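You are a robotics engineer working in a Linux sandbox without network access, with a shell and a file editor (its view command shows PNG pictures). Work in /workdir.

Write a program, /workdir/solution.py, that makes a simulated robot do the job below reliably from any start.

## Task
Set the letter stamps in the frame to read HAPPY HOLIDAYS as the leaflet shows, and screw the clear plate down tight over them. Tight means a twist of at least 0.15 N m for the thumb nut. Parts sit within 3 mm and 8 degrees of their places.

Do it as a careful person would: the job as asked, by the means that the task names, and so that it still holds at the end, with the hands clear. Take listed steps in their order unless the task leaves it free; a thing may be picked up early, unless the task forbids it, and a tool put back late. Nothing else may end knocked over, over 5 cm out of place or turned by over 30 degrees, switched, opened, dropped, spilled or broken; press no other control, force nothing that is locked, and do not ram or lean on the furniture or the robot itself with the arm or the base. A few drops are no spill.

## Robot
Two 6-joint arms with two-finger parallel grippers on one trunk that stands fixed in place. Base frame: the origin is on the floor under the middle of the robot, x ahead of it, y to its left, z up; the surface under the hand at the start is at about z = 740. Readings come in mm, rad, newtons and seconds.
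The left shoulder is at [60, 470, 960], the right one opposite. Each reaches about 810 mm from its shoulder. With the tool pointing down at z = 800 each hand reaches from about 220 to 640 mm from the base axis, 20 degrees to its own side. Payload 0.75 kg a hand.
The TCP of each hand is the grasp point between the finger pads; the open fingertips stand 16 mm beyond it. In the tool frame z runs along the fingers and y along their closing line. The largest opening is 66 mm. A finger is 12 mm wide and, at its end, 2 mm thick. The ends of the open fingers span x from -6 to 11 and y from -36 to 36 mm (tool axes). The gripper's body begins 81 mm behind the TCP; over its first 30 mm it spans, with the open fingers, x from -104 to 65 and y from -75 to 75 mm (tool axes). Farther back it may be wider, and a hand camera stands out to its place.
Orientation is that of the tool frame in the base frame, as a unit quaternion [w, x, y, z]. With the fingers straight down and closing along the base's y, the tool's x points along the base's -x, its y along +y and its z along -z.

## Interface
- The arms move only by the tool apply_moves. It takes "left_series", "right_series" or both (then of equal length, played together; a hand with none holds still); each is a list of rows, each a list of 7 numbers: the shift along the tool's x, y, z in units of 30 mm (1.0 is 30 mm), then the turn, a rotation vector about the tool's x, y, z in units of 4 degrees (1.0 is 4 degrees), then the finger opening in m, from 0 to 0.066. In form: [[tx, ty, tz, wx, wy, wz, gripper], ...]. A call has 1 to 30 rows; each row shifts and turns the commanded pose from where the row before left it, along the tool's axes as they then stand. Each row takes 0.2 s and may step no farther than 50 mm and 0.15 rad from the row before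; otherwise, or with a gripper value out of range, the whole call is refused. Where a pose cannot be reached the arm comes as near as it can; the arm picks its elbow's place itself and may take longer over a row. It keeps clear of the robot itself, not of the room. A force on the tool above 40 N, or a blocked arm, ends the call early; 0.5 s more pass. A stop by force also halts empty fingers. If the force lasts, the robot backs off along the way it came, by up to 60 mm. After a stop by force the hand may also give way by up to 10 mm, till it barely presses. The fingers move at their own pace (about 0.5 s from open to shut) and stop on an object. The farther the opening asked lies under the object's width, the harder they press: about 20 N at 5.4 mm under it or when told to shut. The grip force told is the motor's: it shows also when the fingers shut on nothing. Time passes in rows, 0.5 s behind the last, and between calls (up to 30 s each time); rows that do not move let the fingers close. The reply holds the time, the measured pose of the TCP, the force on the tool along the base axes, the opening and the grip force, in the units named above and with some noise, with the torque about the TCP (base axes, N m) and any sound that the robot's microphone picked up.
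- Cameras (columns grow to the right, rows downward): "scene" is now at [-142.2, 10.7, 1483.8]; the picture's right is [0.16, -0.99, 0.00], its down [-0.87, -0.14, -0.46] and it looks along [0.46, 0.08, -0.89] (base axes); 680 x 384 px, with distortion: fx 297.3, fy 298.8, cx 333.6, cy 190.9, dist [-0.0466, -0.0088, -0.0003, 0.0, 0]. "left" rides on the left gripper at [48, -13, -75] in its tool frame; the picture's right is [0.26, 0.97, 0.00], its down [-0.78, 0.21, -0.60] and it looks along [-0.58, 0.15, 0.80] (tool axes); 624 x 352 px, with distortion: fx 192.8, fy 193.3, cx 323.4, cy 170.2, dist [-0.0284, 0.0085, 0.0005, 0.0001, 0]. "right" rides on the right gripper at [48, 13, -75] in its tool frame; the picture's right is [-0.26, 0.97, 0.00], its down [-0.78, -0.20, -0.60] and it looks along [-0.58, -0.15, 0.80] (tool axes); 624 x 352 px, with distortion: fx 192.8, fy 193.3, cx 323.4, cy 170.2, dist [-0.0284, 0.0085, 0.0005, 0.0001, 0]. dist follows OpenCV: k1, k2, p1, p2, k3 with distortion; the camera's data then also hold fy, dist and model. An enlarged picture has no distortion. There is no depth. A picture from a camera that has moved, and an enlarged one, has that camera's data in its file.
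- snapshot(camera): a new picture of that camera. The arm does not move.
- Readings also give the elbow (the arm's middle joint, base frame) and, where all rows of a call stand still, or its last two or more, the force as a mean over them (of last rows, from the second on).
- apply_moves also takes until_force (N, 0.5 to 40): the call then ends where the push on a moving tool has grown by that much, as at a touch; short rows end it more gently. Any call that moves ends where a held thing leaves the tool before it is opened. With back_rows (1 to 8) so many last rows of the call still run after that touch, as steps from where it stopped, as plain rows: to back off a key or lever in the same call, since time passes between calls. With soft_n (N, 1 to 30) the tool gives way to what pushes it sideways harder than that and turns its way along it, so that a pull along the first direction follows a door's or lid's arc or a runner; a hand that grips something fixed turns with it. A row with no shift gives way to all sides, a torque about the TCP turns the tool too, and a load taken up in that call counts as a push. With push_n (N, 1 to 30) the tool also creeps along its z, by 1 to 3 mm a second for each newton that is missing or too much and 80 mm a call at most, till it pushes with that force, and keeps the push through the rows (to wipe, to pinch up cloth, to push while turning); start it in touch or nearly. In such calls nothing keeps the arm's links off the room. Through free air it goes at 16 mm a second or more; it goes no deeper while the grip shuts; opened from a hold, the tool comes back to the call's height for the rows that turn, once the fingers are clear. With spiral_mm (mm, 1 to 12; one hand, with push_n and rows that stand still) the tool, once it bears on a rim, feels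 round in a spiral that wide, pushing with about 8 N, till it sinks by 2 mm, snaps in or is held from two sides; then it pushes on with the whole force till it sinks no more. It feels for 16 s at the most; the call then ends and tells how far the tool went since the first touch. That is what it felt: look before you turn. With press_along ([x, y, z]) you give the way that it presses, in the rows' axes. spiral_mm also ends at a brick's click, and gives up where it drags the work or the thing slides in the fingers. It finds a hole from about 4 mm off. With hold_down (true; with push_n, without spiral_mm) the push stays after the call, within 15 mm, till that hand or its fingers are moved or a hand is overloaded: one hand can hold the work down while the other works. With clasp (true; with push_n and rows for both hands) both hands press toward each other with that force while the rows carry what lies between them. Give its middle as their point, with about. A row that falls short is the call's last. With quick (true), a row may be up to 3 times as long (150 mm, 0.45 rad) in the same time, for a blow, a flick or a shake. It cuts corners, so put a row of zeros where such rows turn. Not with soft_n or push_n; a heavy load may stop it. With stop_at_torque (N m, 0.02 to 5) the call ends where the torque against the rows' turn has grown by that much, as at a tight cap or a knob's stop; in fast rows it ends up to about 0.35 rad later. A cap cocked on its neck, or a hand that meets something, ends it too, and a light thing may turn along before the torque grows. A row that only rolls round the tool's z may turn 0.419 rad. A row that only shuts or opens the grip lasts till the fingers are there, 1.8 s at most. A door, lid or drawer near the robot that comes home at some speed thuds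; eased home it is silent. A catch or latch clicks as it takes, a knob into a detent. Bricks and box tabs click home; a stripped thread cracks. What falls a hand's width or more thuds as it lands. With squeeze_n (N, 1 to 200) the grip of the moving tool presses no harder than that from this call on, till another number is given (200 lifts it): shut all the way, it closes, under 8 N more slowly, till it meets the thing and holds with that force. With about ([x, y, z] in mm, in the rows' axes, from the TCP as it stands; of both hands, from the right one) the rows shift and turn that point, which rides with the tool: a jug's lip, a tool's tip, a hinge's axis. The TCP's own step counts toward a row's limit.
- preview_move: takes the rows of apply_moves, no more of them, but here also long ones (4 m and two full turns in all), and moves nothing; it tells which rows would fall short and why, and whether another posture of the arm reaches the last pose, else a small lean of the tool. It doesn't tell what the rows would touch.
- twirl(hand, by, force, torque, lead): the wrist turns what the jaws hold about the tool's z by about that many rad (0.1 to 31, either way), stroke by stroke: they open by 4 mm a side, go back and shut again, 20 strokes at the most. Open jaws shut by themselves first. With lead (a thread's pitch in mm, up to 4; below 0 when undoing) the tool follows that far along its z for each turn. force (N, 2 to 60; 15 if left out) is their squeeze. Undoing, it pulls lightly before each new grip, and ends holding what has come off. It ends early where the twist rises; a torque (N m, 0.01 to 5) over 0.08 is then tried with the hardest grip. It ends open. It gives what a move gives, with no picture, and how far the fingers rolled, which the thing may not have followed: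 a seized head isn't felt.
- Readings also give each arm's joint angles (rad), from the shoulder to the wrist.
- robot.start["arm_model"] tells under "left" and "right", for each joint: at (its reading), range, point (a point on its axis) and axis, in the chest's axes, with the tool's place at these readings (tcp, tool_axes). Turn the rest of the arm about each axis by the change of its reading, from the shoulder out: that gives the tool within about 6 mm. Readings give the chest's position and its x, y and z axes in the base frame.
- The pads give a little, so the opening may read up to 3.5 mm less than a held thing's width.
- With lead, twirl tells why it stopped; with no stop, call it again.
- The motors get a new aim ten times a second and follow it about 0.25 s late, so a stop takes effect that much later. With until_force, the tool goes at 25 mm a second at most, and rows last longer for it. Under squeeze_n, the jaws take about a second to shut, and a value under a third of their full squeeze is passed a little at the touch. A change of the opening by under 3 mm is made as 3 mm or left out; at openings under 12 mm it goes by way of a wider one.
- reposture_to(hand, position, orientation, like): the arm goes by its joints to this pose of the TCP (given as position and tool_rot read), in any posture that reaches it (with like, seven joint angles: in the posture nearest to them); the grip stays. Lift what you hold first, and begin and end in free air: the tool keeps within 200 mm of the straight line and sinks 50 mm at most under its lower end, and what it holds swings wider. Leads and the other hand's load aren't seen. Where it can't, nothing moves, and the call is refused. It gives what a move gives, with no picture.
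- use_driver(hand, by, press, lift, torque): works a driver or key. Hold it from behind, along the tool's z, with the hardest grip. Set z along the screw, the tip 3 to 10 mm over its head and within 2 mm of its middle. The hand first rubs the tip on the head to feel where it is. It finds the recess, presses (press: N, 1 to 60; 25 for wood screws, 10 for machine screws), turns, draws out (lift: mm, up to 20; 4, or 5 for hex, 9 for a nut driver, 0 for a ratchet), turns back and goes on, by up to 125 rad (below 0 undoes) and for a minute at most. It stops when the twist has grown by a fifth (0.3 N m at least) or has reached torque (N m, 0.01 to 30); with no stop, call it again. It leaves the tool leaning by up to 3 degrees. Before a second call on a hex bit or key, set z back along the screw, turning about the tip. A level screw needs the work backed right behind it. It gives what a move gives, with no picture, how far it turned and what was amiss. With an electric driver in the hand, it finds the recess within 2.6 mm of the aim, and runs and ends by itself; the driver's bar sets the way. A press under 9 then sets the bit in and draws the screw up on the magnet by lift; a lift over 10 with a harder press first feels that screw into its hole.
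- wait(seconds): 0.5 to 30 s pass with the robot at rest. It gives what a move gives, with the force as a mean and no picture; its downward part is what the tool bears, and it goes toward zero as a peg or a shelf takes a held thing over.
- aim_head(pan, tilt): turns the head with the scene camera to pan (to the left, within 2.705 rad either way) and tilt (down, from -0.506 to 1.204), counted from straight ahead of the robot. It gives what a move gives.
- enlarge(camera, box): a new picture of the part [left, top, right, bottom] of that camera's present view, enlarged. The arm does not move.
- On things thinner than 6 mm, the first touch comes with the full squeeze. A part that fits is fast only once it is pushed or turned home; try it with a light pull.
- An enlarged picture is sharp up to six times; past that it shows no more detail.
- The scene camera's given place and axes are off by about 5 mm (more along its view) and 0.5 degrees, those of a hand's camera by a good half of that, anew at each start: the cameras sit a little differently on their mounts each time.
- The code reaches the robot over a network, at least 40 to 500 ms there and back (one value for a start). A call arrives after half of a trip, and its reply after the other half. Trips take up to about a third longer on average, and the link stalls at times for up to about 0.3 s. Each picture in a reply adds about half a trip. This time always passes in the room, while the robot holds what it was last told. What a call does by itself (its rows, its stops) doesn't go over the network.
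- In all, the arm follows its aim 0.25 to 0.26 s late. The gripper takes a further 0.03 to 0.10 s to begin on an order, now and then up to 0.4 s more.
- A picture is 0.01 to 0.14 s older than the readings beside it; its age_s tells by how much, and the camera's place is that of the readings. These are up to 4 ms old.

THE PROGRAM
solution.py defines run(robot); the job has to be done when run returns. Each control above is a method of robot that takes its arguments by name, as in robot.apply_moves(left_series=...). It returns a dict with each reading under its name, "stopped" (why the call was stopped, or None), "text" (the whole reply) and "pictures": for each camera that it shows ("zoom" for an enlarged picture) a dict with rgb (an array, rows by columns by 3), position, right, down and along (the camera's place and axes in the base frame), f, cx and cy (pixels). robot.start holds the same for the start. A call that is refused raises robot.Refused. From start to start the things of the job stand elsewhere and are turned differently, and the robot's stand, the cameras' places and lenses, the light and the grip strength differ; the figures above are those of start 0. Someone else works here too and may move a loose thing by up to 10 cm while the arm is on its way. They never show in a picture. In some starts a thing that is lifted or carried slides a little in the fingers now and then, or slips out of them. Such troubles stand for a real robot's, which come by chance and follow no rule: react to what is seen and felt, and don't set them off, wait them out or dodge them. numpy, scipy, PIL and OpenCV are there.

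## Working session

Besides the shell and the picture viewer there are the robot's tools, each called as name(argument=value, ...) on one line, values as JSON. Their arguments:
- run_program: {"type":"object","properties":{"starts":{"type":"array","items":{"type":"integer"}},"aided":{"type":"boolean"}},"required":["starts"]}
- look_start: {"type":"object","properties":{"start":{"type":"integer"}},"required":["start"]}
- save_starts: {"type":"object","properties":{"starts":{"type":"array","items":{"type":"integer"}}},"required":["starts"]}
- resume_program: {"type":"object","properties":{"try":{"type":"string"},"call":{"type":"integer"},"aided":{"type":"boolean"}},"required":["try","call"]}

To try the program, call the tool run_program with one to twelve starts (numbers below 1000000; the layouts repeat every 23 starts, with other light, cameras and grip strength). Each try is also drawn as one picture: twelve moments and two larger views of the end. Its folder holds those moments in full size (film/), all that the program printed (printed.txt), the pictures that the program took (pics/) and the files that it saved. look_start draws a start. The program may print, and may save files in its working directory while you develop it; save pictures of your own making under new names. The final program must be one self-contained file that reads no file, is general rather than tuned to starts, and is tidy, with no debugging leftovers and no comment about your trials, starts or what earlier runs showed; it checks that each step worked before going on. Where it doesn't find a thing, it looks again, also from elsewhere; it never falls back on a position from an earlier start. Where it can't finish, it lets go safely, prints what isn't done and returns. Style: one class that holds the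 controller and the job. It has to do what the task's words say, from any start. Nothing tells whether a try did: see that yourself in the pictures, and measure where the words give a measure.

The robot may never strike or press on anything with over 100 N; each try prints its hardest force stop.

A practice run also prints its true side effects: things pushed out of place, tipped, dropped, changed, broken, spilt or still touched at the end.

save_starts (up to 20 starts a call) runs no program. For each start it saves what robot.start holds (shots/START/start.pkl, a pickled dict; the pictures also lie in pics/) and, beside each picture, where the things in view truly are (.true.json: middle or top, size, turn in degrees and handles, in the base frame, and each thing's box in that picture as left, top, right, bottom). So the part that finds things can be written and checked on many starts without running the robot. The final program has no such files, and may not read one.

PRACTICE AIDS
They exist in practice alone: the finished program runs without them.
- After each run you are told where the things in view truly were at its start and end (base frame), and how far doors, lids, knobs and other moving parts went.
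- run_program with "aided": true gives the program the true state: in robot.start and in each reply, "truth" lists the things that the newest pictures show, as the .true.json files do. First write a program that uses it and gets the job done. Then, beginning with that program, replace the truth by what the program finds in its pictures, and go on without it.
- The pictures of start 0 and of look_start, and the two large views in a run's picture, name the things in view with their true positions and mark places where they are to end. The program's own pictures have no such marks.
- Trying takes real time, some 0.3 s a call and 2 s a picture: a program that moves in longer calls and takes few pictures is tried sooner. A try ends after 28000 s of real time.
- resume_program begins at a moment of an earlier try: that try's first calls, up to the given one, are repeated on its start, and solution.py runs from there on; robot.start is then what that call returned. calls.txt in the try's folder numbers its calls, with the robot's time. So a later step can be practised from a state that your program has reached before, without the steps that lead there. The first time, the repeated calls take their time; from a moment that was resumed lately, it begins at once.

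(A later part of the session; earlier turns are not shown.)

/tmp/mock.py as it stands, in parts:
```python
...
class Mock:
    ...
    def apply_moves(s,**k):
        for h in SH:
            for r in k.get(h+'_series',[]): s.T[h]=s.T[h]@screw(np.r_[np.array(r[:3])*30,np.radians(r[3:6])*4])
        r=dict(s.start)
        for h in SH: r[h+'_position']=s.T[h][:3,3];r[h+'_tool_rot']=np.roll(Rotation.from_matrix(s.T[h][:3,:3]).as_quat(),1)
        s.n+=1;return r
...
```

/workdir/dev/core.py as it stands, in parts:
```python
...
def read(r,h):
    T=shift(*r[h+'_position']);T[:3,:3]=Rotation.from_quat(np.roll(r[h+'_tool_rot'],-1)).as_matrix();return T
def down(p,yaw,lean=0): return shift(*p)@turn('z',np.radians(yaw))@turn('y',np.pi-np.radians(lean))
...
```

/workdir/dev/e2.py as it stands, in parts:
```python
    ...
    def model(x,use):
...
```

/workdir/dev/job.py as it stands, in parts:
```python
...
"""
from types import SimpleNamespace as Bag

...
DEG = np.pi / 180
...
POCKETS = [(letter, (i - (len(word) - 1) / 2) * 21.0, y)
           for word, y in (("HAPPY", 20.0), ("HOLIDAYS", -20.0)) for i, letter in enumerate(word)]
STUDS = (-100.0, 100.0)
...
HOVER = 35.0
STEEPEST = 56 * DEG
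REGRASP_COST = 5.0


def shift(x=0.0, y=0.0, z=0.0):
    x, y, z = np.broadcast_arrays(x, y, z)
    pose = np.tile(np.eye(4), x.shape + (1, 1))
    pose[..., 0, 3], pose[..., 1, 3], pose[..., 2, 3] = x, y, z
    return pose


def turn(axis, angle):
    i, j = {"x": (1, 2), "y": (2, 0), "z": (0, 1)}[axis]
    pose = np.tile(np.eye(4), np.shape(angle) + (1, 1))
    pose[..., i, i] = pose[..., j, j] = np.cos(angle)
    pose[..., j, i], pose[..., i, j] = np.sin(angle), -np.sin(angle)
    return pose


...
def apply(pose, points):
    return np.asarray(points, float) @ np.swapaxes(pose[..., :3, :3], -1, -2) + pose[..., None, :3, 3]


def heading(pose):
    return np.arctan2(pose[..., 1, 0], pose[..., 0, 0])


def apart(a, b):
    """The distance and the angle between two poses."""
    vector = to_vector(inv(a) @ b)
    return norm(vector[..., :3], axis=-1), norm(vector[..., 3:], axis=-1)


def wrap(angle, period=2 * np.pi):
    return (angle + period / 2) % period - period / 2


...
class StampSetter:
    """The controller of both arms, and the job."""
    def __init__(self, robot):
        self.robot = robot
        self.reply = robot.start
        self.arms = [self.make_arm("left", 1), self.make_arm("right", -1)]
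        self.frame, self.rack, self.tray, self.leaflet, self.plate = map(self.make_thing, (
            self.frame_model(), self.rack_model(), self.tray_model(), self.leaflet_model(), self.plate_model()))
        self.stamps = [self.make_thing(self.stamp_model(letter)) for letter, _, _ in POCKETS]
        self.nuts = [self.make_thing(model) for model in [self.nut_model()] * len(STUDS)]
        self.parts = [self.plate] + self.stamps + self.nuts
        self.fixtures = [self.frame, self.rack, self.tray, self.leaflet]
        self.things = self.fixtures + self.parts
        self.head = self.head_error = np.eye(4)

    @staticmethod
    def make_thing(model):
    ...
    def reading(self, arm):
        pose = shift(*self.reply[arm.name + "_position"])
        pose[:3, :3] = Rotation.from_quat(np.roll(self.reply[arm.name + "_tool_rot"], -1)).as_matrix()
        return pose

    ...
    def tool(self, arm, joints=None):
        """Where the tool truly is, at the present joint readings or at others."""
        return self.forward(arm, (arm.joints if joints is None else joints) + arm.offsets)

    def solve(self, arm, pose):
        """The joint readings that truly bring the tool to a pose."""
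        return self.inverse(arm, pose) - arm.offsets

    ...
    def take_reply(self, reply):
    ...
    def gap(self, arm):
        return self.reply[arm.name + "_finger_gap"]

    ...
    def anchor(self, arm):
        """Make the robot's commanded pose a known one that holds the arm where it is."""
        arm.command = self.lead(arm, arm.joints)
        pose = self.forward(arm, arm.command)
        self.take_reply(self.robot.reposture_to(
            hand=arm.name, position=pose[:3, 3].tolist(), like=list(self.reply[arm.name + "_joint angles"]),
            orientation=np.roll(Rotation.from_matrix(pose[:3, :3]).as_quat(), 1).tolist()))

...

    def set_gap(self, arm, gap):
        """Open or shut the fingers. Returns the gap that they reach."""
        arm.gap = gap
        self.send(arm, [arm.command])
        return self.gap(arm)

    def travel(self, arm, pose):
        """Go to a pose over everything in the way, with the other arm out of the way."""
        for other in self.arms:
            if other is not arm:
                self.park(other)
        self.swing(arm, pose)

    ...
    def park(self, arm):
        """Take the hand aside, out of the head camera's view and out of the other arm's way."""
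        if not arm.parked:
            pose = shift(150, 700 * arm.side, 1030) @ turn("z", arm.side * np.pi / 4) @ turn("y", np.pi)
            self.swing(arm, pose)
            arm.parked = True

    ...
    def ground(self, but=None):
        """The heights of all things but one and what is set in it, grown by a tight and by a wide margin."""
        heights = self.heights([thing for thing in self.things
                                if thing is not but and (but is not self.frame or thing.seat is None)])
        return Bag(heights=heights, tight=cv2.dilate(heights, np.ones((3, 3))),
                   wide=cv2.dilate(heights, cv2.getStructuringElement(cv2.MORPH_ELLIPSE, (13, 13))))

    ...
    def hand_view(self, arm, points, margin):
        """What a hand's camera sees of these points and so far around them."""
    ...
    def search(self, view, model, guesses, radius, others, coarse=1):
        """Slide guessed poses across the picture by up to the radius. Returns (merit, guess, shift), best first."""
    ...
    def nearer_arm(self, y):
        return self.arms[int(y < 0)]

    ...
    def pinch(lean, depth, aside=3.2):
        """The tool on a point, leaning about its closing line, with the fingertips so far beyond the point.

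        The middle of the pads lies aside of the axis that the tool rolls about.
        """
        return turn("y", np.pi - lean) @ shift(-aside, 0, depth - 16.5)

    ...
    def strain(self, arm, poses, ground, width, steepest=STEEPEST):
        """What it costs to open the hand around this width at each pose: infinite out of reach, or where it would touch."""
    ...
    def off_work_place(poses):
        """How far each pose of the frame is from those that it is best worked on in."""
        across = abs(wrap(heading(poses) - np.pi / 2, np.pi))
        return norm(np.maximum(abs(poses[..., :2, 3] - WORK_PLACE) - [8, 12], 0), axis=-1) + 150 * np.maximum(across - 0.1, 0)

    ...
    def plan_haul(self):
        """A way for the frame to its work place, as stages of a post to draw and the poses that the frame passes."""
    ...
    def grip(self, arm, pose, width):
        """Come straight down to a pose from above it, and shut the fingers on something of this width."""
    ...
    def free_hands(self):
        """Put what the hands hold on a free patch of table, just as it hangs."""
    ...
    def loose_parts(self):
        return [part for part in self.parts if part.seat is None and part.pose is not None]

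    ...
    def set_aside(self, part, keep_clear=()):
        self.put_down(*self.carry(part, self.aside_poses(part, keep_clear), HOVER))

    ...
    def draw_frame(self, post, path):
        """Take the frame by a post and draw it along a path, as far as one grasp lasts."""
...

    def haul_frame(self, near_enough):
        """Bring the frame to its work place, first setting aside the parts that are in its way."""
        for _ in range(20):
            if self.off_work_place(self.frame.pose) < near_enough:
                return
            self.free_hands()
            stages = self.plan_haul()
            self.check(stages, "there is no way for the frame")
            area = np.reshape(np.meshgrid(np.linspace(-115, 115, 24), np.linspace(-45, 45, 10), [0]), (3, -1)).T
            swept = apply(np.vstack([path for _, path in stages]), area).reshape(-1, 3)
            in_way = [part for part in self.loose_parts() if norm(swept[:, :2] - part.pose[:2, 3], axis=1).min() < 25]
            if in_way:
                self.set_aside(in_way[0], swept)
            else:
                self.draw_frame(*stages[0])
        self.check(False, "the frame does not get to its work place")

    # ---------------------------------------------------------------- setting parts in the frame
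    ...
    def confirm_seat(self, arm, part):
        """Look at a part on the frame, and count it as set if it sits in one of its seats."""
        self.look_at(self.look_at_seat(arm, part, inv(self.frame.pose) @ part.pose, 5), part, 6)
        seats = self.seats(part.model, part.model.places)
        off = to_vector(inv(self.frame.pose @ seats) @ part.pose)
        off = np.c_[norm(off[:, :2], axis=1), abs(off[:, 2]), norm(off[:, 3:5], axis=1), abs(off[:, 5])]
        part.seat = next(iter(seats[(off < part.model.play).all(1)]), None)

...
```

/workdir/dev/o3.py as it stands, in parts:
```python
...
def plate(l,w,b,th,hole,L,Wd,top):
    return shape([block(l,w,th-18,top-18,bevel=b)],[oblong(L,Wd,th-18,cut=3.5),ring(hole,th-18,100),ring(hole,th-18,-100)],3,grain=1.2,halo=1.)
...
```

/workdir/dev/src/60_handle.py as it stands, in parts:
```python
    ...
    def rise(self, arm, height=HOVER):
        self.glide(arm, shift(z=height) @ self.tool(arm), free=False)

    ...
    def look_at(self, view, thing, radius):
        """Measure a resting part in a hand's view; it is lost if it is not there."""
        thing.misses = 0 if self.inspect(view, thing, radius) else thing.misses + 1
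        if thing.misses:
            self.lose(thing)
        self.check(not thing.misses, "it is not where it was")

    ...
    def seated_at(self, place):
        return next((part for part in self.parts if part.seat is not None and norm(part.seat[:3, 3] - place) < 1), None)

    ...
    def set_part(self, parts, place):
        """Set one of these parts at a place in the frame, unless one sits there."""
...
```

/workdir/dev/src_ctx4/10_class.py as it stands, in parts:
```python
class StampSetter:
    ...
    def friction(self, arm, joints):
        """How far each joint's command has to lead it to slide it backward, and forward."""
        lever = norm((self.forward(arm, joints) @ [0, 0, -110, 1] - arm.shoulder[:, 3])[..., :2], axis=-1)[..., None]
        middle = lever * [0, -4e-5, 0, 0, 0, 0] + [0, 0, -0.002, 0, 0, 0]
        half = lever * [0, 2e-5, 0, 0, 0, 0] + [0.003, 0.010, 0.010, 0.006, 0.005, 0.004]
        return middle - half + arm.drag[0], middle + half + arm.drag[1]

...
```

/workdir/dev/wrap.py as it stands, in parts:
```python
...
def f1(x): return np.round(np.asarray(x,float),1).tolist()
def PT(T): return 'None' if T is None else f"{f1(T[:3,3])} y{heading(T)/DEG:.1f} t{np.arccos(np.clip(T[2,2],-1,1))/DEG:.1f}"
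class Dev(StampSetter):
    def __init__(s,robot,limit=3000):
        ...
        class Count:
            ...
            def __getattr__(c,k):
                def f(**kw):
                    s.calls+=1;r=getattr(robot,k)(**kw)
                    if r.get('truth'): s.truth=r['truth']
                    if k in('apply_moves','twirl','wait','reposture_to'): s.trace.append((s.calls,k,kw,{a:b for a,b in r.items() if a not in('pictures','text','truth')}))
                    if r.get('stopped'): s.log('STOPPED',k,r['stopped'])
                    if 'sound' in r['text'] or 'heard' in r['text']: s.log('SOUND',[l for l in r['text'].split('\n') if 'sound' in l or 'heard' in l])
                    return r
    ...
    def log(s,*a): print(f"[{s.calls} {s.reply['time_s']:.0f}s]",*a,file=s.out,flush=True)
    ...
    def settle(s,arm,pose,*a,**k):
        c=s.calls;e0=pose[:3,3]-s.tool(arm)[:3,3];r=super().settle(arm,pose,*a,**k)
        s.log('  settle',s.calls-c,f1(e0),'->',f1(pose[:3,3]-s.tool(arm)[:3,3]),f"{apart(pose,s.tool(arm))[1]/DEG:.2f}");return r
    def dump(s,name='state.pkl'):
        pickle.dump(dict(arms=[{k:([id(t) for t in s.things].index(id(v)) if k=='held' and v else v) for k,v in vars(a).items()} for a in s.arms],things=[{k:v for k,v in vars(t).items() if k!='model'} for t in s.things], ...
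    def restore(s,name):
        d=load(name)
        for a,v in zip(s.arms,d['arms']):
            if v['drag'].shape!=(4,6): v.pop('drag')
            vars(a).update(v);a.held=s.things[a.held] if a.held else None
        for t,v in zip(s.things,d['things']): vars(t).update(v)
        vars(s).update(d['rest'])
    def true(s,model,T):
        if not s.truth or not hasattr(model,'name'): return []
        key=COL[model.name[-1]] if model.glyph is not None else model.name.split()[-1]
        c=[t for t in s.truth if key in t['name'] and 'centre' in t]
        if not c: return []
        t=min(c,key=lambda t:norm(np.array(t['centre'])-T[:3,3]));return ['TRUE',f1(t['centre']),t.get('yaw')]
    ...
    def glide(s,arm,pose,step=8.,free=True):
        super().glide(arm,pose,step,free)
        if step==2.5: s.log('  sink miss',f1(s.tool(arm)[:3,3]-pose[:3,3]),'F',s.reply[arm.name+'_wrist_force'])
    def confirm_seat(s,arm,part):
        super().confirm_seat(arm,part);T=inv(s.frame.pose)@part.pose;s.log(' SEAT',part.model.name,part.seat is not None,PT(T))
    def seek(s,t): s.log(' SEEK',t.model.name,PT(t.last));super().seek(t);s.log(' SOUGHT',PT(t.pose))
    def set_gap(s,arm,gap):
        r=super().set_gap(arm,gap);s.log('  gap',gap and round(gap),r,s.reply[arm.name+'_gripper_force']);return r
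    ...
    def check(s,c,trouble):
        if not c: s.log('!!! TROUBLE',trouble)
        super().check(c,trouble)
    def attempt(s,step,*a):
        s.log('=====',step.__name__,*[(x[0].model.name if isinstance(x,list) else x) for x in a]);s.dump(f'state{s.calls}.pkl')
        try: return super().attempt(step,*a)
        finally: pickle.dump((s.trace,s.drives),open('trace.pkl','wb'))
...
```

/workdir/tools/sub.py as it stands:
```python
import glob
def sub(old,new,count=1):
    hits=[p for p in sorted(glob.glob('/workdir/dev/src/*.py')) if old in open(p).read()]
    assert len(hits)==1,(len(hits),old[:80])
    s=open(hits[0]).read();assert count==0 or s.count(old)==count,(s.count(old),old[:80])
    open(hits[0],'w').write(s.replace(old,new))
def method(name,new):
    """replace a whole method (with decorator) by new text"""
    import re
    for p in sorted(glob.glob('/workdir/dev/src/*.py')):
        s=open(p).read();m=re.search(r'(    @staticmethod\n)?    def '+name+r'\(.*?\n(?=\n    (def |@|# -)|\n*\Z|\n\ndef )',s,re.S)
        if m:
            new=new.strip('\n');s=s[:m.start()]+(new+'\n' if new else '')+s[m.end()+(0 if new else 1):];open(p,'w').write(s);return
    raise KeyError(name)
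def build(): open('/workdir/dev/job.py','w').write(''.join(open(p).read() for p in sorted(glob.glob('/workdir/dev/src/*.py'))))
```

resume_program(try="016_start2", call=535, aided=true)

```text
start 2: the program ran to its end; ended at 1074 s after 100 calls; force stops 0; side effects: none; picture: runs/023_start2/film.png
truly, at the start (base frame, mm): stamp frame middle [511.0, 9.0, 764.0], turned -135.0 degrees; red letter stamp middle [527.0, 151.0, 755.0], turned 10.0 degrees; red letter stamp middle [600.0, 304.0, 764.0], turned -90.0 degrees; blue letter stamp middle [600.0, 256.0, 764.0], turned -90.0 degrees; green letter stamp middle [676.0, 232.0, 755.0], turned -46.0 degrees; green letter stamp middle [391.0, 246.0, 755.0], turned -71.0 degrees; yellow letter stamp middle [550.0, 304.0, 764.0], turned -90.0 degrees; purple letter stamp middle [550.0, 256.0, 764.0], turned -90.0 degrees; orange letter stamp middle [658.0, 108.0, 755.0], turned -20.0 degrees; pink letter stamp middle [611.0, 150.0, 755.0], turned -73.0 degrees; pink letter stamp middle [500.0, 304.0, 764.0], turned -90.0 degrees; teal letter stamp middle [500.0, 256.0, 764.0], turned -90.0 degrees; brown letter stamp middle [462.0, 437.0, 755.0], turned -149.0 degrees; brown letter stamp middle [686.0, -255.0, 755.0], turned -153.0 degrees; clear keeper plate middle [580.0, -240.0, 774.0], turned -90.0 degrees; thumb nut middle [424.0, -336.0, 747.0], turned 172.0 degrees
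truly, at the end (base frame, mm): stamp frame middle [327.0, 51.0, 764.0], turned -103.0 degrees; red letter stamp middle [351.0, 67.0, 757.0], turned -102.0 degrees; red letter stamp middle [300.0, 25.0, 757.0], turned -102.0 degrees; blue letter stamp middle [304.0, 45.0, 757.0], turned -103.0 degrees; green letter stamp middle [323.0, 128.0, 757.0], turned -103.0 degrees; green letter stamp middle [355.0, 88.0, 757.0], turned -103.0 degrees; yellow letter stamp middle [309.0, 66.0, 757.0], turned 77.0 degrees; purple letter stamp middle [314.0, 86.0, 757.0], turned -103.0 degrees; orange letter stamp middle [319.0, 107.0, 757.0], turned 77.0 degrees; pink letter stamp middle [342.0, 26.0, 757.0], turned -102.0 degrees; pink letter stamp middle [346.0, 47.0, 757.0], turned -103.0 degrees; teal letter stamp middle [291.0, -16.0, 757.0], turned -103.0 degrees; brown letter stamp middle [337.0, 6.0, 757.0], turned -103.0 degrees; brown letter stamp middle [295.0, 5.0, 757.0], turned -103.0 degrees; clear keeper plate middle [327.0, 52.0, 786.0], turned -103.0 degrees; thumb nut middle [670.0, -183.0, 747.0], turned -141.0 degrees
```

```bash
cd /workdir; grep -v " m[0-9]* \(thumb\|frame\)\|settle\|plan\|grip" runs/023_start2/log.txt | cut -c1-170 | head -80; cat runs/023_start2/printed.txt
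```

```text
[0 908s] ===== set_part thumb nut (100, 0, 32)
[6 919s]   gap 0.0 24.2 29.2
[15 936s]   sink miss [-0.6, -0.3, 2.5] F [2.2, 4.6, 1.8]
[16 937s]   gap 35 35.2 0.1
[18 939s]  SEAT thumb nut True [100.1, -0.1, 34.8] y-91.2 t0.1
[18 939s] STARTED
[20 946s] NUT [99.7, 0.2, 35.1] y-91.3 t0.8 ['TRUE', [338.0, 61.0, 764.0], -96.0] ['TRUE', [328.0, -38.0, 790.0], -37.0]
[24 957s] roll 5.6 q 2.792 lag 0.005 T 0.0 24.6 8.4 [99.7, -0.4, 48.3] None
[27 961s] NUT [99.9, 0.4, 34.2] y-110.4 t0.4 ['TRUE', [338.0, 61.0, 764.0], -96.0] ['TRUE', [328.0, -38.0, 790.0], 4.0]
[29 968s] roll 5.59 q 2.788 lag 0.008 T 0.03 25.4 7.9 [100.0, -0.4, 48.6] None
[32 973s] NUT [99.9, 0.3, 33.2] y-100.1 t0.4 ['TRUE', [338.0, 61.0, 764.0], -96.0] ['TRUE', [328.0, -38.0, 789.0], 44.0]
[35 982s] roll 5.6 q 2.795 lag 0.008 T 0.06 24.8 5.3 [99.6, -0.6, 45.8] None
[38 986s] NUT [100.7, -0.4, 32.3] y-79.9 t0.4 ['TRUE', [338.0, 60.0, 764.0], -96.0] ['TRUE', [327.0, -39.0, 788.0], 94.0]
[41 995s] roll 5.59 q 2.797 lag 0.005 T 0.05 25.4 8.3 [100.4, -1.0, 44.6] None
[44 1000s] NUT [100.7, -0.2, 31.6] y-70.0 t0.5 ['TRUE', [338.0, 60.0, 764.0], -96.0] ['TRUE', [327.0, -39.0, 787.0], 134.0]
[46 1007s] roll 5.59 q 2.788 lag 0.008 T 0.01 24.8 5.9 [100.8, -0.9, 44.8] None
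[49 1012s] NUT [100.7, -0.3, 30.6] y-80.0 t0.6 ['TRUE', [338.0, 60.0, 764.0], -96.0] ['TRUE', [327.0, -39.0, 786.0], -176.0]
[51 1019s] roll 5.59 q 2.776 lag 0.018 T 0.07 25.4 8.0 [101.0, -0.1, 44.5] None
[54 1024s] NUT [101.0, 0.5, 29.5] y-69.3 t0.6 ['TRUE', [338.0, 60.0, 764.0], -96.0] ['TRUE', [328.0, -39.0, 785.0], -135.0]
[57 1033s] roll 5.59 q 2.798 lag 0.004 T 0.06 22.8 5.9 [98.7, -0.6, 43.3] None
[60 1037s] NUT [105.2, 0.3, 28.8] y-64.0 t0.6 ['TRUE', [338.0, 56.0, 764.0], -96.0] ['TRUE', [328.0, -44.0, 784.0], -40.0]
[65 1043s] STOPPED apply_moves stopped in row 3 (right hand): the torque grew by the amount asked; the commanded pose is now the measured one
[65 1044s] roll 5.6 q -2.527 lag 5.329 T -0.1 23.8 4.3 [105.1, 1.5, 40.4] stopped in row 3 (right hand): the torque grew by the amount asked; the commanded pose is now th
[69 1047s] NUT [108.0, -3.7, 28.9] y-38.7 t0.5 ['TRUE', [336.0, 53.0, 764.0], -97.0] ['TRUE', [323.0, -46.0, 784.0], -44.0]
[71 1050s] SNUG
[73 1052s] roll 0.04 q -2.756 lag 0.007 T 0.06 24.4 28.5 [107.5, -2.9, 41.8] None
[74 1053s] roll 0.04 q -2.725 lag 0.016 T 0.21 24.4 29.0 [107.4, -2.8, 41.8] None
[75 1054s] roll 0.04 q -2.688 lag 0.019 T 0.21 24.2 28.8 [107.4, -2.8, 41.8] None
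[76 1055s] roll 0.04 q -2.652 lag 0.023 T 0.22 24.2 28.5 [107.6, -3.0, 41.9] None
[77 1056s] roll 0.04 q -2.608 lag 0.019 T 0.25 24.2 29.2 [107.5, -3.2, 41.9] None
[78 1057s] roll 0.04 q -2.57 lag 0.021 T 0.34 24.4 29.1 [107.6, -4.2, 41.9] None
[79 1057s] NUT [108.2, -5.0, 28.9] y-39.8 t0.8 ['TRUE', [335.0, 53.0, 764.0], -98.0] ['TRUE', [322.0, -46.0, 784.0], -46.0]
[80 1058s] roll 0.04 q -2.528 lag 0.019 T 0.32 24.4 29.0 [107.3, -5.1, 41.9] None
[81 1059s] roll 0.04 q -2.489 lag 0.02 T 0.24 24.4 29.2 [107.2, -4.6, 41.8] None
[82 1060s] roll 0.04 q -2.453 lag 0.024 T 0.31 24.4 28.7 [107.1, -5.1, 41.9] None
[83 1060s] roll 0.04 q -2.406 lag 0.017 T 0.2 24.4 28.8 [107.1, -5.2, 41.9] None
[84 1061s] roll 0.04 q -2.355 lag 0.006 T 0.01 24.2 28.7 [107.2, -4.6, 41.9] None
[85 1062s] roll 0.04 q -2.315 lag 0.006 T 0.03 23.8 28.0 [107.3, -4.0, 41.9] None
[86 1062s] NUT [108.4, -7.6, 28.5] y-41.4 t1.1 ['TRUE', [334.0, 53.0, 764.0], -98.0] ['TRUE', [320.0, -46.0, 784.0], -47.0]
[87 1064s] roll 0.04 q -2.27 lag 0.001 T 0.01 23.6 29.3 [107.3, -3.5, 42.0] None
[88 1064s] roll 0.04 q -2.239 lag 0.01 T 0.14 23.4 29.2 [107.5, -3.6, 42.1] None
[89 1065s] roll 0.04 q -2.202 lag 0.013 T 0.13 23.2 29.1 [107.4, -3.3, 42.1] None
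[90 1066s] roll 0.04 q -2.166 lag 0.017 T 0.19 23.2 28.8 [107.5, -3.2, 42.2] None
[91 1067s] roll 0.04 q -2.122 lag 0.013 T 0.12 22.4 29.3 [107.6, -2.9, 42.2] None
[92 1067s] STOPPED apply_moves stopped in row 1 (right hand): the held thing left the tool; the commanded pose is now the measured one
[92 1068s] roll 0.04 q -2.073 lag 0.004 T 0.05 0.0 20.2 [107.8, -2.7, 42.4] stopped in row 1 (right hand): the held thing left the tool; the commanded pose is now the mea
[93 1068s] NUT [108.4, -7.6, 28.5] y-41.4 t1.1 ['TRUE', [327.0, 51.0, 764.0], -103.0] ['TRUE', [670.0, -183.0, 747.0], -141.0]
[94 1069s] roll 0.04 q -2.043 lag 0.014 T 0.02 0.0 19.9 [107.8, -3.1, 42.4] None
[95 1070s] roll 0.04 q -2.0 lag 0.011 T 0.0 0.0 20.2 [107.7, -3.0, 42.4] None
[96 1071s] roll 0.04 q -1.957 lag 0.008 T 0.02 0.0 19.6 [107.6, -2.9, 42.4] None
[97 1072s] roll 0.04 q -1.92 lag 0.011 T 0.02 0.0 20.6 [108.1, -3.2, 42.5] None
[98 1073s] roll 0.04 q -1.87 lag 0.002 T 0.0 0.0 20.0 [107.1, -2.5, 42.5] None
[99 1074s] roll 0.04 q -1.842 lag 0.013 T 0.02 0.0 19.6 [107.4, -3.0, 42.5] None
[100 1074s] NUT [108.4, -7.6, 28.5] y-41.4 t1.1 ['TRUE', [327.0, 51.0, 764.0], -103.0] ['TRUE', [670.0, -183.0, 747.0], -141.0]
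```

```bash
cd /workdir && for r in runs/01[3-6]*; do echo $r $(grep "gap 0.0" $r/log.txt 2>/dev/null | awk '{print $NF}' | head -12); done; cat > /tmp/e4.py <<'EOF'
import sys; sys.path.insert(0,'/workdir/tools')
from sub import *
sub('''    def set_gap(self, arm, gap):''','''    def roll(self, arm, angle, step, **limit):
        """Turn the wrist alone, in rows of this angle. True if the limit has stopped it; the arm then has to be anchored."""
        count = int(abs(angle) / step) + 1
        rows = [[0, 0, 0, 0, 0, angle / count / (4 * DEG), arm.gap / 1000]] * count
        arm.command = arm.command + [0, 0, 0, 0, 0, angle]
        for first in range(0, count, 30):
            self.take_reply(self.robot.apply_moves(**{arm.name + "_series": rows[first:first + 30]}, **limit))
            if self.reply["stopped"]:
                return True
        return False

    def twist(self, arm):
        """The torque of the wrist's motor about the tool, friction and all."""
        return self.reading(arm)[:3, 2] @ self.reply[arm.name + "_wrist_torque"]

    def set_gap(self, arm, gap):''')
sub('''REGRASP_COST = 5.0
''','''REGRASP_COST = 5.0

# The height of a nut that is run down on the plate, the twist in N m that makes it tight, and the wrist's own friction.
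NUT_HOME = 28.2
TIGHT, WRIST_FRICTION = 0.15, 0.06
''')
s=open('dev/src/60_handle.py').read()+'''
    # ---------------------------------------------------------------- screwing the nuts down

    def over_nut(self, arm, nut, roll, aside=0.0):
        """The tool on a nut's flats from straight above, with the wrist rolled about so far."""
        flats = heading(nut.pose) + np.array(nut.model.sides)[:, 0]
        poses = shift(*nut.pose[:3, 3]) @ turn("z", flats) @ self.pinch(0, 4, aside)
        return poses[abs(self.solve(arm, poses)[:, 5] - roll).argmin()]

    def take_nut(self, arm, nut, roll, aside=0.0):
        """Look at a nut on its stud, and shut the fingers on it. Returns how far it still has to go down."""
        self.look_at(self.hand_view(arm, apply(nut.pose, nut.model.corners), 14), nut, 8)
        pose = self.over_nut(arm, nut, roll, aside)
        distance, angle = apart(self.tool(arm), pose)
        if distance > 3 or angle > 3 * DEG:
            self.glide(arm, pose, 6.0)
        self.settle(arm, pose, 0.9, 2 * DEG)
        self.check(abs(self.set_gap(arm, 0.0) - nut.model.width) < 3.5, "the fingers have missed it")
        return nut.pose[2, 3] - self.frame.pose[2, 3] - NUT_HOME

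    def run_down(self, arm, nut):
        """Turn a nut stroke by stroke till it bears on the plate."""
        stroke = 10 * nut.model.period
        for _ in range(14):
            left = self.take_nut(arm, nut, -stroke / 2)
            if left > 6:
                self.glide(arm, shift(z=-1.5) @ self.tool(arm), free=False)
            snug = self.roll(arm, stroke, 0.3 if left > 2.5 else 0.07, stop_at_torque=0.1)
            self.set_gap(arm, nut.model.width + 13)
            if snug:
                self.anchor(arm)
            if snug and left < 3:
                return
            self.roll(arm, -stroke / 2 - arm.joints[5], 0.4)
        self.check(False, "the nut does not run down")

    def tighten(self, arm, nut):
        """Take a nut in the middle of the pads and wind up the twist on it in small steps. Returns the most that it bore."""
        self.take_nut(arm, nut, min(arm.joints[5], 2.0), 3.2)
        most = 0.0
        for _ in range(14):
            stopped = self.roll(arm, 0.02, 0.1)
            most = max(most, self.twist(arm) - WRIST_FRICTION)
            if stopped or most > 1.5 * TIGHT or self.twist(arm) - WRIST_FRICTION < most - 0.1:
                break
        self.set_gap(arm, nut.model.width + 13)
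        self.anchor(arm)
        return most

    def screw_on(self, place):
        """Set a nut on a stud and screw it down tight."""
        self.set_part(self.nuts, place)
        nut = self.seated_at(place)
        strains = [self.strain(arm, self.over_nut(arm, nut, 0)[None], self.ground(nut), nut.model.width)[0] for arm in self.arms]
        arm = self.arms[np.argmin(strains)] if np.isfinite(min(strains)) else self.nearer_arm(nut.pose[1, 3])
        arm.gap = nut.model.width + 13
        self.travel(arm, shift(z=HOVER) @ self.over_nut(arm, nut, -5 * nut.model.period))
        self.run_down(arm, nut)
        twists = []
        while len(twists) < 4 and max(twists, default=0) < 1.3 * TIGHT:
            twists.append(self.tighten(arm, nut))
        self.check(max(twists) >= TIGHT, "the nut does not get tight")
        self.rise(arm)
        self.confirm_seat(arm, nut)
        self.check(nut.seat is not None and nut.pose[2, 3] - self.frame.pose[2, 3] < NUT_HOME + 2.5, "the nut is not down")
'''
open('dev/src/60_handle.py','w').write(s)
build()
s=open('dev/wrap.py').read()
s=s.replace("    def set_gap(","""    def roll(s,arm,angle,step,**k):
        r=super().roll(arm,angle,step,**k)
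        if arm.gap==0: s.log('  roll %.2f q %.3f T %.2f'%(angle,arm.joints[5],s.twist(arm)),s.gap(arm),f1(s.tool(arm)[:3,3]),r)
        return r
    def take_nut(s,arm,nut,*a):
        r=super().take_nut(arm,nut,*a);s.log(' NUT left %.1f'%r,PT(nut.pose),s.true(nut.model,nut.pose),s.true(s.frame.model,s.frame.pose));return r
    def tighten(s,arm,nut):
        r=super().tighten(arm,nut);s.log(' TIGHT %.2f'%r);return r
    def set_gap(""",1)
s=s.replace("if r.get('stopped'): s.log('STOPPED',k,r['stopped'])","if r.get('stopped'): s.log('STOPPED',k,r['stopped'][:90])")
open('dev/wrap.py','w').write(s)
EOF
python3 /tmp/e4.py; cat > solution.py <<'EOF'
import sys; sys.path.insert(0,'/workdir/dev')
from wrap import *
def run(robot):
    S=Dev(robot,1500);S.restore('/workdir/runs/016_start2/state.pkl')
    for x in STUDS: S.attempt(S.screw_on,(x,0,32))
    for a in S.arms: S.park(a)
    S.dump()
EOF
```

```text
runs/013_start9
runs/014_start9
runs/015_start0 20.0 19.8 20.0 20.0 19.3 20.7 20.0 20.2 19.7 20.0 19.9
runs/016_start0 19.8 19.9 19.7 20.2 19.9 20.0 20.0 19.8
runs/016_start2 28.9 28.7 28.9 29.3 29.4 28.8 29.1 29.3 28.6 29.0 28.8 28.6
```

resume_program(try="016_start2", call=535, aided=true)

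```text
start 2: the program crashed; ended at 1408 s after 387 calls; force stops 0; side effects: none; picture: runs/024_start2/film.png
truly, at the start (base frame, mm): stamp frame middle [511.0, 9.0, 764.0], turned -135.0 degrees; red letter stamp middle [527.0, 151.0, 755.0], turned 10.0 degrees; red letter stamp middle [600.0, 304.0, 764.0], turned -90.0 degrees; blue letter stamp middle [600.0, 256.0, 764.0], turned -90.0 degrees; green letter stamp middle [676.0, 232.0, 755.0], turned -46.0 degrees; green letter stamp middle [391.0, 246.0, 755.0], turned -71.0 degrees; yellow letter stamp middle [550.0, 304.0, 764.0], turned -90.0 degrees; purple letter stamp middle [550.0, 256.0, 764.0], turned -90.0 degrees; orange letter stamp middle [658.0, 108.0, 755.0], turned -20.0 degrees; pink letter stamp middle [611.0, 150.0, 755.0], turned -73.0 degrees; pink letter stamp middle [500.0, 304.0, 764.0], turned -90.0 degrees; teal letter stamp middle [500.0, 256.0, 764.0], turned -90.0 degrees; brown letter stamp middle [462.0, 437.0, 755.0], turned -149.0 degrees; brown letter stamp middle [686.0, -255.0, 755.0], turned -153.0 degrees; clear keeper plate middle [580.0, -240.0, 774.0], turned -90.0 degrees; thumb nut middle [424.0, -336.0, 747.0], turned 172.0 degrees
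truly, at the end (base frame, mm): stamp frame middle [337.0, 58.0, 764.0], turned -95.0 degrees; red letter stamp middle [314.0, 29.0, 757.0], turned -95.0 degrees; blue letter stamp middle [316.0, 50.0, 757.0], turned -96.0 degrees; green letter stamp middle [324.0, 133.0, 757.0], turned -95.0 degrees; yellow letter stamp middle [318.0, 71.0, 757.0], turned 84.0 degrees; purple letter stamp middle [320.0, 91.0, 757.0], turned -95.0 degrees; orange letter stamp middle [322.0, 112.0, 757.0], turned 84.0 degrees; teal letter stamp middle [310.0, -13.0, 757.0], turned -95.0 degrees; brown letter stamp middle [312.0, 8.0, 757.0], turned -97.0 degrees; clear keeper plate middle [337.0, 59.0, 786.0], turned -95.0 degrees; thumb nut middle [424.0, -336.0, 747.0], turned 172.0 degrees; thumb nut middle [347.0, 158.0, 784.0], turned -105.0 degrees; letter case middle [547.0, 282.0, 752.0], turned -90.0 degrees
Traceback (most recent call last):
  File "solution.py", line 5, in run
    for x in STUDS: S.attempt(S.screw_on,(x,0,32))
                    ~~~~~~~~~^^^^^^^^^^^^^^^^^^^^^
  File "/workdir/dev/wrap.py", line 89, in attempt
    try: return super().attempt(step,*a)
                ~~~~~~~~~~~~~~~^^^^^^^^^
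  File "/workdir/dev/job.py", line 1513, in attempt
    raise trouble
  File "/workdir/dev/job.py", line 1510, in attempt
    return step(*arguments)
  File "/workdir/dev/job.py", line 1475, in screw_on
    self.check(max(twists) >= TIGHT, "the nut does not get tight")
    ~~~~~~~~~~^^^^^^^^^^^^^^^^^^^^^^^^^^^^^^^^^^^^^^^^^^^^^^^^^^^^
  File "/workdir/dev/wrap.py", line 86, in check
    super().check(c,trouble)
    ~~~~~~~~~~~~~^^^^^^^^^^^
  File "/workdir/dev/job.py", line 214, in check
    raise RuntimeError(trouble)
RuntimeError: the nut does not get tight
```

```bash
cd /workdir; grep -v " m[0-9]* \(thumb\|frame\)\|settle\|grip\|gap\|roll 5.24.*False" runs/024_start2/log.txt | cut -c1-170 | head -90; cat runs/024_start2/printed.txt
```

```text
[0 908s] ===== screw_on (-100.0, 0, 32)
[0 908s]  plan thumb nut right lean 30 depth 0.5 w25  [0.43, -0.33, 0.74, 0.07, 0.61, -0.12] 0.1s
[0 908s]  plan thumb nut right lean 30 depth 0.5 w25  [0.62, -0.91, 1.99, -1.11, 0.52, 2.16] 0.1s
[0 908s]  plan thumb nut right lean 30 depth 0.5 w25  [0.43, -0.33, 0.74, 0.07, 0.61, -0.12] 0.1s
[2 915s]  plan thumb nut right lean 30 depth 0.5 w25  [0.45, -0.33, 0.76, -0.02, 0.6, 0.05] 0.1s
[8 924s]  plan thumb nut right lean 29 True [355.1, 156.4, 790.0] y53.4 t0.1 [1.14, -0.28, 0.49, 0.04, 0.84, -0.07] 0.1s
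[14 934s]   sink miss [-0.1, 0.7, 1.8] F [5.4, 12.2, -1.2]
[17 937s]  SEAT thumb nut True [-100.3, 0.1, 33.7] y149.8 t0.7
[26 962s]  NUT left 6.6 [353.5, 154.3, 793.4] y54.1 t0.7 ['TRUE', [347.0, 161.0, 790.0], -95.0] ['TRUE', [338.0, 61.0, 764.0], -96.0]
[35 978s]  NUT left 5.5 [353.1, 154.0, 792.3] y54.2 t0.6 ['TRUE', [346.0, 160.0, 790.0], -35.0] ['TRUE', [337.0, 61.0, 764.0], -95.0]
[41 992s]  NUT left 4.5 [351.8, 153.2, 791.3] y54.5 t0.6 ['TRUE', [345.0, 159.0, 789.0], 25.0] ['TRUE', [337.0, 60.0, 764.0], -95.0]
[47 1005s]  NUT left 3.6 [351.2, 153.2, 790.4] y55.1 t0.7 ['TRUE', [345.0, 159.0, 788.0], 86.0] ['TRUE', [337.0, 60.0, 764.0], -95.0]
[53 1016s]  NUT left 2.8 [349.0, 152.7, 789.6] y56.1 t0.5 ['TRUE', [343.0, 159.0, 787.0], 147.0] ['TRUE', [335.0, 59.0, 764.0], -94.0]
[58 1029s]  NUT left 2.0 [348.7, 152.3, 788.8] y57.1 t0.6 ['TRUE', [343.0, 158.0, 786.0], -152.0] ['TRUE', [335.0, 59.0, 764.0], -94.0]
[65 1056s]  NUT left 1.3 [348.3, 152.1, 788.1] y58.2 t0.8 ['TRUE', [343.0, 158.0, 785.0], -91.0] ['TRUE', [335.0, 59.0, 764.0], -94.0]
[73 1086s]  NUT left 0.5 [348.1, 152.2, 787.3] y58.2 t0.8 ['TRUE', [342.0, 158.0, 785.0], -31.0] ['TRUE', [335.0, 58.0, 764.0], -94.0]
[74 1086s] STOPPED apply_moves stopped in row 18 (left hand): the torque grew by the amount asked; the commanded pose is 
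[74 1091s]   roll 5.24 q -1.459 T 0.14 24.2 [347.7, 152.2, 800.9] True
[81 1098s]  NUT left 0.5 [348.1, 152.2, 787.3] y52.3 t0.6 ['TRUE', [343.0, 158.0, 784.0], -97.0] ['TRUE', [335.0, 58.0, 764.0], -94.0]
[82 1099s]   roll 0.02 q -1.466 T -0.24 24.4 [350.8, 154.2, 800.5] False
[84 1101s]  TIGHT 0.00
[86 1102s]  NUT left 0.5 [348.6, 152.0, 787.3] y52.3 t0.7 ['TRUE', [343.0, 158.0, 784.0], -97.0] ['TRUE', [335.0, 58.0, 764.0], -95.0]
[87 1103s]   roll 0.02 q -1.453 T -0.22 24.4 [351.0, 154.0, 800.8] False
[89 1105s]  TIGHT 0.00
[91 1107s]  NUT left 0.3 [349.0, 151.6, 787.1] y52.1 t0.7 ['TRUE', [343.0, 158.0, 784.0], -97.0] ['TRUE', [335.0, 58.0, 764.0], -95.0]
[92 1108s]   roll 0.02 q -1.436 T -0.17 24.4 [351.0, 153.9, 801.1] False
[94 1110s]  TIGHT 0.00
[96 1111s]  NUT left 0.3 [349.1, 151.6, 787.1] y51.9 t0.7 ['TRUE', [344.0, 157.0, 784.0], -97.0] ['TRUE', [336.0, 58.0, 764.0], -95.0]
[97 1112s]   roll 0.02 q -1.417 T -0.18 24.4 [351.4, 153.7, 801.4] False
[99 1114s]  TIGHT 0.00
[99 1114s] !!! TROUBLE the nut does not get tight
[105 1124s]  NUT left 0.6 [349.7, 151.3, 787.4] y51.6 t0.8 ['TRUE', [344.0, 157.0, 784.0], -98.0] ['TRUE', [336.0, 58.0, 764.0], -95.0]
[106 1124s] STOPPED apply_moves stopped in row 3 (left hand): the torque grew by the amount asked; the commanded pose is n
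[106 1125s]   roll 5.24 q -2.482 T 0.20 24.2 [350.0, 151.1, 800.3] True
[111 1130s]  NUT left 0.1 [350.1, 151.0, 786.9] y50.3 t0.8 ['TRUE', [344.0, 157.0, 784.0], -99.0] ['TRUE', [336.0, 58.0, 764.0], -95.0]
[112 1130s]   roll 0.02 q -2.479 T -0.19 24.4 [350.3, 153.9, 798.8] False
[114 1132s]  TIGHT 0.00
[117 1135s]  NUT left 0.3 [350.5, 151.4, 787.1] y50.0 t0.8 ['TRUE', [345.0, 157.0, 784.0], -99.0] ['TRUE', [336.0, 58.0, 764.0], -95.0]
[118 1136s]   roll 0.02 q -2.465 T -0.23 24.4 [350.7, 154.2, 799.1] False
[120 1138s]  TIGHT 0.00
[123 1141s]  NUT left 0.3 [351.2, 151.4, 787.1] y49.9 t0.8 ['TRUE', [345.0, 157.0, 784.0], -99.0] ['TRUE', [336.0, 58.0, 764.0], -95.0]
[124 1142s]   roll 0.02 q -2.450 T -0.24 24.4 [351.3, 154.9, 799.4] False
[126 1144s]  TIGHT 0.00
[128 1145s]  NUT left 0.3 [351.5, 151.4, 787.1] y49.6 t0.8 ['TRUE', [345.0, 157.0, 784.0], -99.0] ['TRUE', [336.0, 58.0, 764.0], -95.0]
[129 1146s]   roll 0.02 q -2.438 T -0.18 24.4 [351.4, 154.8, 799.7] False
[131 1148s]  TIGHT 0.00
[131 1148s] !!! TROUBLE the nut does not get tight
[137 1156s]  NUT left 0.8 [351.4, 151.2, 787.7] y49.8 t0.8 ['TRUE', [346.0, 157.0, 784.0], -100.0] ['TRUE', [337.0, 58.0, 764.0], -95.0]
[138 1156s] STOPPED apply_moves stopped in row 3 (left hand): the torque grew by the amount asked; the commanded pose is n
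[138 1158s]   roll 5.24 q -2.437 T 0.14 24.2 [351.9, 150.9, 799.9] True
[143 1162s]  NUT left 0.3 [351.8, 151.3, 787.1] y48.1 t0.8 ['TRUE', [346.0, 157.0, 784.0], -101.0] ['TRUE', [337.0, 58.0, 764.0], -95.0]
[144 1163s]   roll 0.02 q -2.431 T -0.15 24.4 [352.2, 154.2, 798.9] False
[146 1165s]  TIGHT 0.00
[149 1168s]  NUT left 0.3 [352.4, 151.3, 787.1] y48.1 t0.8 ['TRUE', [346.0, 157.0, 784.0], -101.0] ['TRUE', [337.0, 58.0, 764.0], -95.0]
[150 1169s]   roll 0.02 q -2.426 T -0.20 24.4 [352.1, 154.5, 798.6] False
[152 1171s]  TIGHT 0.00
[154 1172s]  NUT left 0.2 [352.3, 151.3, 787.0] y47.8 t0.9 ['TRUE', [346.0, 157.0, 784.0], -101.0] ['TRUE', [337.0, 58.0, 764.0], -95.0]
[155 1173s]   roll 0.02 q -2.409 T -0.24 24.4 [352.2, 154.4, 798.8] False
[157 1175s]  TIGHT 0.00
[159 1176s]  NUT left 0.2 [352.5, 151.4, 787.0] y47.4 t0.9 ['TRUE', [346.0, 157.0, 784.0], -101.0] ['TRUE', [337.0, 58.0, 764.0], -95.0]
[160 1177s]   roll 0.02 q -2.395 T -0.20 24.4 [352.4, 154.3, 798.9] False
[162 1179s]  TIGHT 0.00
[162 1179s] !!! TROUBLE the nut does not get tight
[167 1186s]  NUT left 0.8 [352.6, 151.3, 787.6] y47.8 t0.7 ['TRUE', [346.0, 157.0, 784.0], -101.0] ['TRUE', [337.0, 58.0, 764.0], -95.0]
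[168 1186s] STOPPED apply_moves stopped in row 3 (left hand): the torque grew by the amount asked; the commanded pose is n
[168 1188s]   roll 5.24 q -2.410 T 0.15 24.2 [352.5, 150.6, 800.8] True
[174 1193s]  NUT left 0.1 [352.4, 151.2, 786.9] y47.3 t0.8 ['TRUE', [346.0, 157.0, 784.0], -102.0] ['TRUE', [337.0, 58.0, 764.0], -95.0]
[175 1194s]   roll 0.02 q -2.419 T -0.20 24.4 [352.0, 155.1, 799.1] False
[177 1196s]  TIGHT 0.00
[179 1198s]  NUT left 0.3 [352.5, 151.4, 787.1] y47.5 t0.8 ['TRUE', [346.0, 157.0, 784.0], -102.0] ['TRUE', [337.0, 58.0, 764.0], -95.0]
[180 1199s]   roll 0.02 q -2.405 T -0.21 24.4 [352.0, 155.1, 799.5] False
[182 1201s]  TIGHT 0.00
[184 1202s]  NUT left 0.3 [352.1, 151.3, 787.1] y47.5 t0.8 ['TRUE', [346.0, 157.0, 784.0], -102.0] ['TRUE', [337.0, 58.0, 764.0], -95.0]
[185 1203s]   roll 0.02 q -2.392 T -0.21 24.4 [352.0, 154.8, 799.5] False
[187 1205s]  TIGHT 0.00
[190 1208s]  NUT left -0.0 [352.3, 151.2, 786.8] y47.3 t0.8 ['TRUE', [346.0, 157.0, 784.0], -102.0] ['TRUE', [337.0, 58.0, 764.0], -95.0]
[191 1208s]   roll 0.02 q -2.388 T -0.24 24.4 [352.3, 154.1, 800.0] False
[193 1210s]  TIGHT 0.00
[193 1210s] !!! TROUBLE the nut does not get tight
[198 1218s]  NUT left 0.5 [352.6, 151.2, 787.3] y47.2 t0.8 ['TRUE', [347.0, 157.0, 784.0], -102.0] ['TRUE', [337.0, 58.0, 764.0], -96.0]
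[199 1218s] STOPPED apply_moves stopped in row 3 (left hand): the torque grew by the amount asked; the commanded pose is n
[199 1219s]   roll 5.24 q -2.398 T 0.10 24.2 [352.7, 151.4, 801.3] True
[204 1224s]  NUT left 0.3 [352.7, 151.2, 787.1] y46.8 t0.8 ['TRUE', [347.0, 157.0, 784.0], -102.0] ['TRUE', [337.0, 58.0, 764.0], -96.0]
[205 1224s]   roll 0.02 q -2.408 T -0.21 24.4 [353.0, 154.0, 799.7] False
[207 1226s]  TIGHT 0.00
[210 1229s]  NUT left 0.2 [353.3, 151.2, 787.0] y46.5 t0.8 ['TRUE', [347.0, 157.0, 784.0], -102.0] ['TRUE', [337.0, 58.0, 764.0], -96.0]
[211 1230s]   roll 0.02 q -2.404 T -0.18 24.4 [353.0, 154.3, 799.7] False
[213 1232s]  TIGHT 0.00
[216 1235s]  NUT left 0.1 [353.1, 151.6, 787.0] y46.7 t0.9 ['TRUE', [347.0, 157.0, 784.0], -103.0] ['TRUE', [337.0, 58.0, 764.0], -96.0]
[217 1236s]   roll 0.02 q -2.397 T -0.19 24.4 [353.2, 154.8, 799.6] False
Traceback (most recent call last):
  File "solution.py", line 5, in run
    for x in STUDS: S.attempt(S.screw_on,(x,0,32))
                    ~~~~~~~~~^^^^^^^^^^^^^^^^^^^^^
  File "/workdir/dev/wrap.py", line 89, in attempt
    try: return super().attempt(step,*a)
                ~~~~~~~~~~~~~~~^^^^^^^^^
  File "/workdir/dev/job.py", line 1513, in attempt
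    raise trouble
  File "/workdir/dev/job.py", line 1510, in attempt
    return step(*arguments)
  File "/workdir/dev/job.py", line 1475, in screw_on
    self.check(max(twists) >= TIGHT, "the nut does not get tight")
    ~~~~~~~~~~^^^^^^^^^^^^^^^^^^^^^^^^^^^^^^^^^^^^^^^^^^^^^^^^^^^^
  File "/workdir/dev/wrap.py", line 86, in check
    super().check(c,trouble)
    ~~~~~~~~~~~~~^^^^^^^^^^^
  File "/workdir/dev/job.py", line 214, in check
    raise RuntimeError(trouble)
RuntimeError: the nut does not get tight
```

```bash
cd /workdir && cat > /tmp/e5.py <<'EOF'
import sys; sys.path.insert(0,'/workdir/tools')
from sub import *
sub('''        return self.reading(arm)[:3, 2] @ self.reply[arm.name + "_wrist_torque"]''','''        return -self.reading(arm)[:3, 2] @ self.reply[arm.name + "_wrist_torque"] - WRIST_FRICTION''')
sub('''"""The torque of the wrist's motor about the tool, friction and all."""''','''"""The torque with which the wrist turns forward what it holds."""''')
sub('''        for _ in range(14):
            stopped = self.roll(arm, 0.02, 0.1)
            most = max(most, self.twist(arm) - WRIST_FRICTION)
            if stopped or most > 1.5 * TIGHT or self.twist(arm) - WRIST_FRICTION < most - 0.1:
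                break''','''        for _ in range(20):
            stopped = self.roll(arm, 0.012, 0.1)
            most = max(most, self.twist(arm))
            if stopped or most > 1.5 * TIGHT or self.twist(arm) < most - 0.13:
                break''')
sub('''inv(self.frame.pose) @ part.pose, 5), part, 6)''','''inv(self.frame.pose) @ part.pose, 7), part, 6)''')
sub('''"the nut is not down")
''','''"the nut is not down")
        self.twists[place] = max(twists)
''')
sub('''        self.head = self.head_error = np.eye(4)
''','''        self.head = self.head_error = np.eye(4)
        self.twists = {}
''')
method('haul_frame','''
    def haul_frame(self, near_enough):
        """Bring the frame to its work place, or as near as it will go, first setting aside the parts in its way."""
        area = np.reshape(np.meshgrid(np.linspace(-115, 115, 24), np.linspace(-45, 45, 10), [0]), (3, -1)).T
        for _ in range(20):
            off = self.off_work_place(self.frame.pose)
            stages = self.plan_haul() if off > near_enough else []
            if not stages or self.off_work_place(stages[-1][1][-1]) > off - 5:
                return
            self.free_hands()
            swept = apply(np.vstack([path for _, path in stages]), area).reshape(-1, 3)
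            in_way = [part for part in self.loose_parts() if norm(swept[:, :2] - part.pose[:2, 3], axis=1).min() < 25]
            if in_way:
                self.set_aside(in_way[0], swept)
            else:
                self.draw_frame(*stages[0])
''')
open('dev/src/70_job.py','a').write('''
    def withdraw(self):
        """Put down what is held and take both hands away, as far as that can be done."""
        for step, argument in [(self.recover, True), (self.recover, True), *((self.park, arm) for arm in self.arms)]:
            with suppress(RuntimeError, self.robot.Refused):
                step(argument)

    def do_job(self):
        """The stamps in the leaflet's order, a look that all still sit, then the plate and both nuts."""
        stamps = [([stamp for stamp in self.stamps if stamp.model.name[-1] == letter], (x, y, 7)) for letter, x, y in POCKETS]
        plate, studs = ([self.plate], self.plate.model.places[0]), self.nuts[0].model.places
        try:
            self.attempt(self.prepare)
            self.attempt(self.haul_frame, 12)
            for stamp in stamps:
                self.attempt(self.set_part, *stamp)
            self.attempt(self.survey)
            for part in [*stamps, plate]:
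                self.attempt(self.set_part, *part)
            for stud in studs:
                self.attempt(self.screw_on, stud)
            print("Done. Twist on the nuts:", ", ".join(f"{twist:.2f} N m" for twist in self.twists.values()))
        except (RuntimeError, LookupError, self.robot.Refused) as trouble:
            undone = [parts[0].model.name for parts, place in [*stamps, plate] if not self.seated_at(place)]
            undone += ["thumb nut" for stud in studs if stud not in self.twists]
            print(f"Stopped, as {trouble}. Not done: {', '.join(undone)}.")
        finally:
            self.withdraw()


def run(robot):
    StampSetter(robot).do_job()
''')
sub('''from types import SimpleNamespace as Bag''','''from contextlib import suppress
from types import SimpleNamespace as Bag''')
build()
s=open('dev/wrap.py').read()
s=s.replace("""        s.log('=====',step""","""        s.log('=====',step""")
open('dev/wrap.py','w').write(s)
EOF
python3 /tmp/e5.py; cat > dev/sol_dev.py <<'EOF'
import sys; sys.path.insert(0,'/workdir/dev')
from wrap import *
def run(robot):
    S=Dev(robot,6000)
    S.do_job()
    S.dump()
EOF
cp dev/sol_dev.py solution.py; cat > tools/tr.py <<'EOF'
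import sys,glob,re
for d in [d for a in sys.argv[1:] for d in sorted(glob.glob(f'/workdir/runs/{a}*'))]:
    L=open(d+'/log.txt').read().split('\n');print('#',d.split('/')[-1],L[-2][:16],open(d+'/printed.txt').read()[-400:].strip(),'grip',next((l.split()[-1] for l in L if 'gap 0.0' in l),''))
    step=''
    for l in L:
        if '=====' in l: step=l.split('=====')[1][:28].replace('set_part','').strip()
        if re.search('TROUBLE|SEEK|SOUGHT|SOUND|STOPPED',l) and 'torque grew' not in l: print('  ',step,'|',l[:150].replace('!!! TROUBLE ',''))
    print('   tight',[l.split()[-1] for l in L if 'TIGHT' in l])
EOF
python3 -m pyflakes dev/job.py 2>/dev/null
```

```text
(no output)
```

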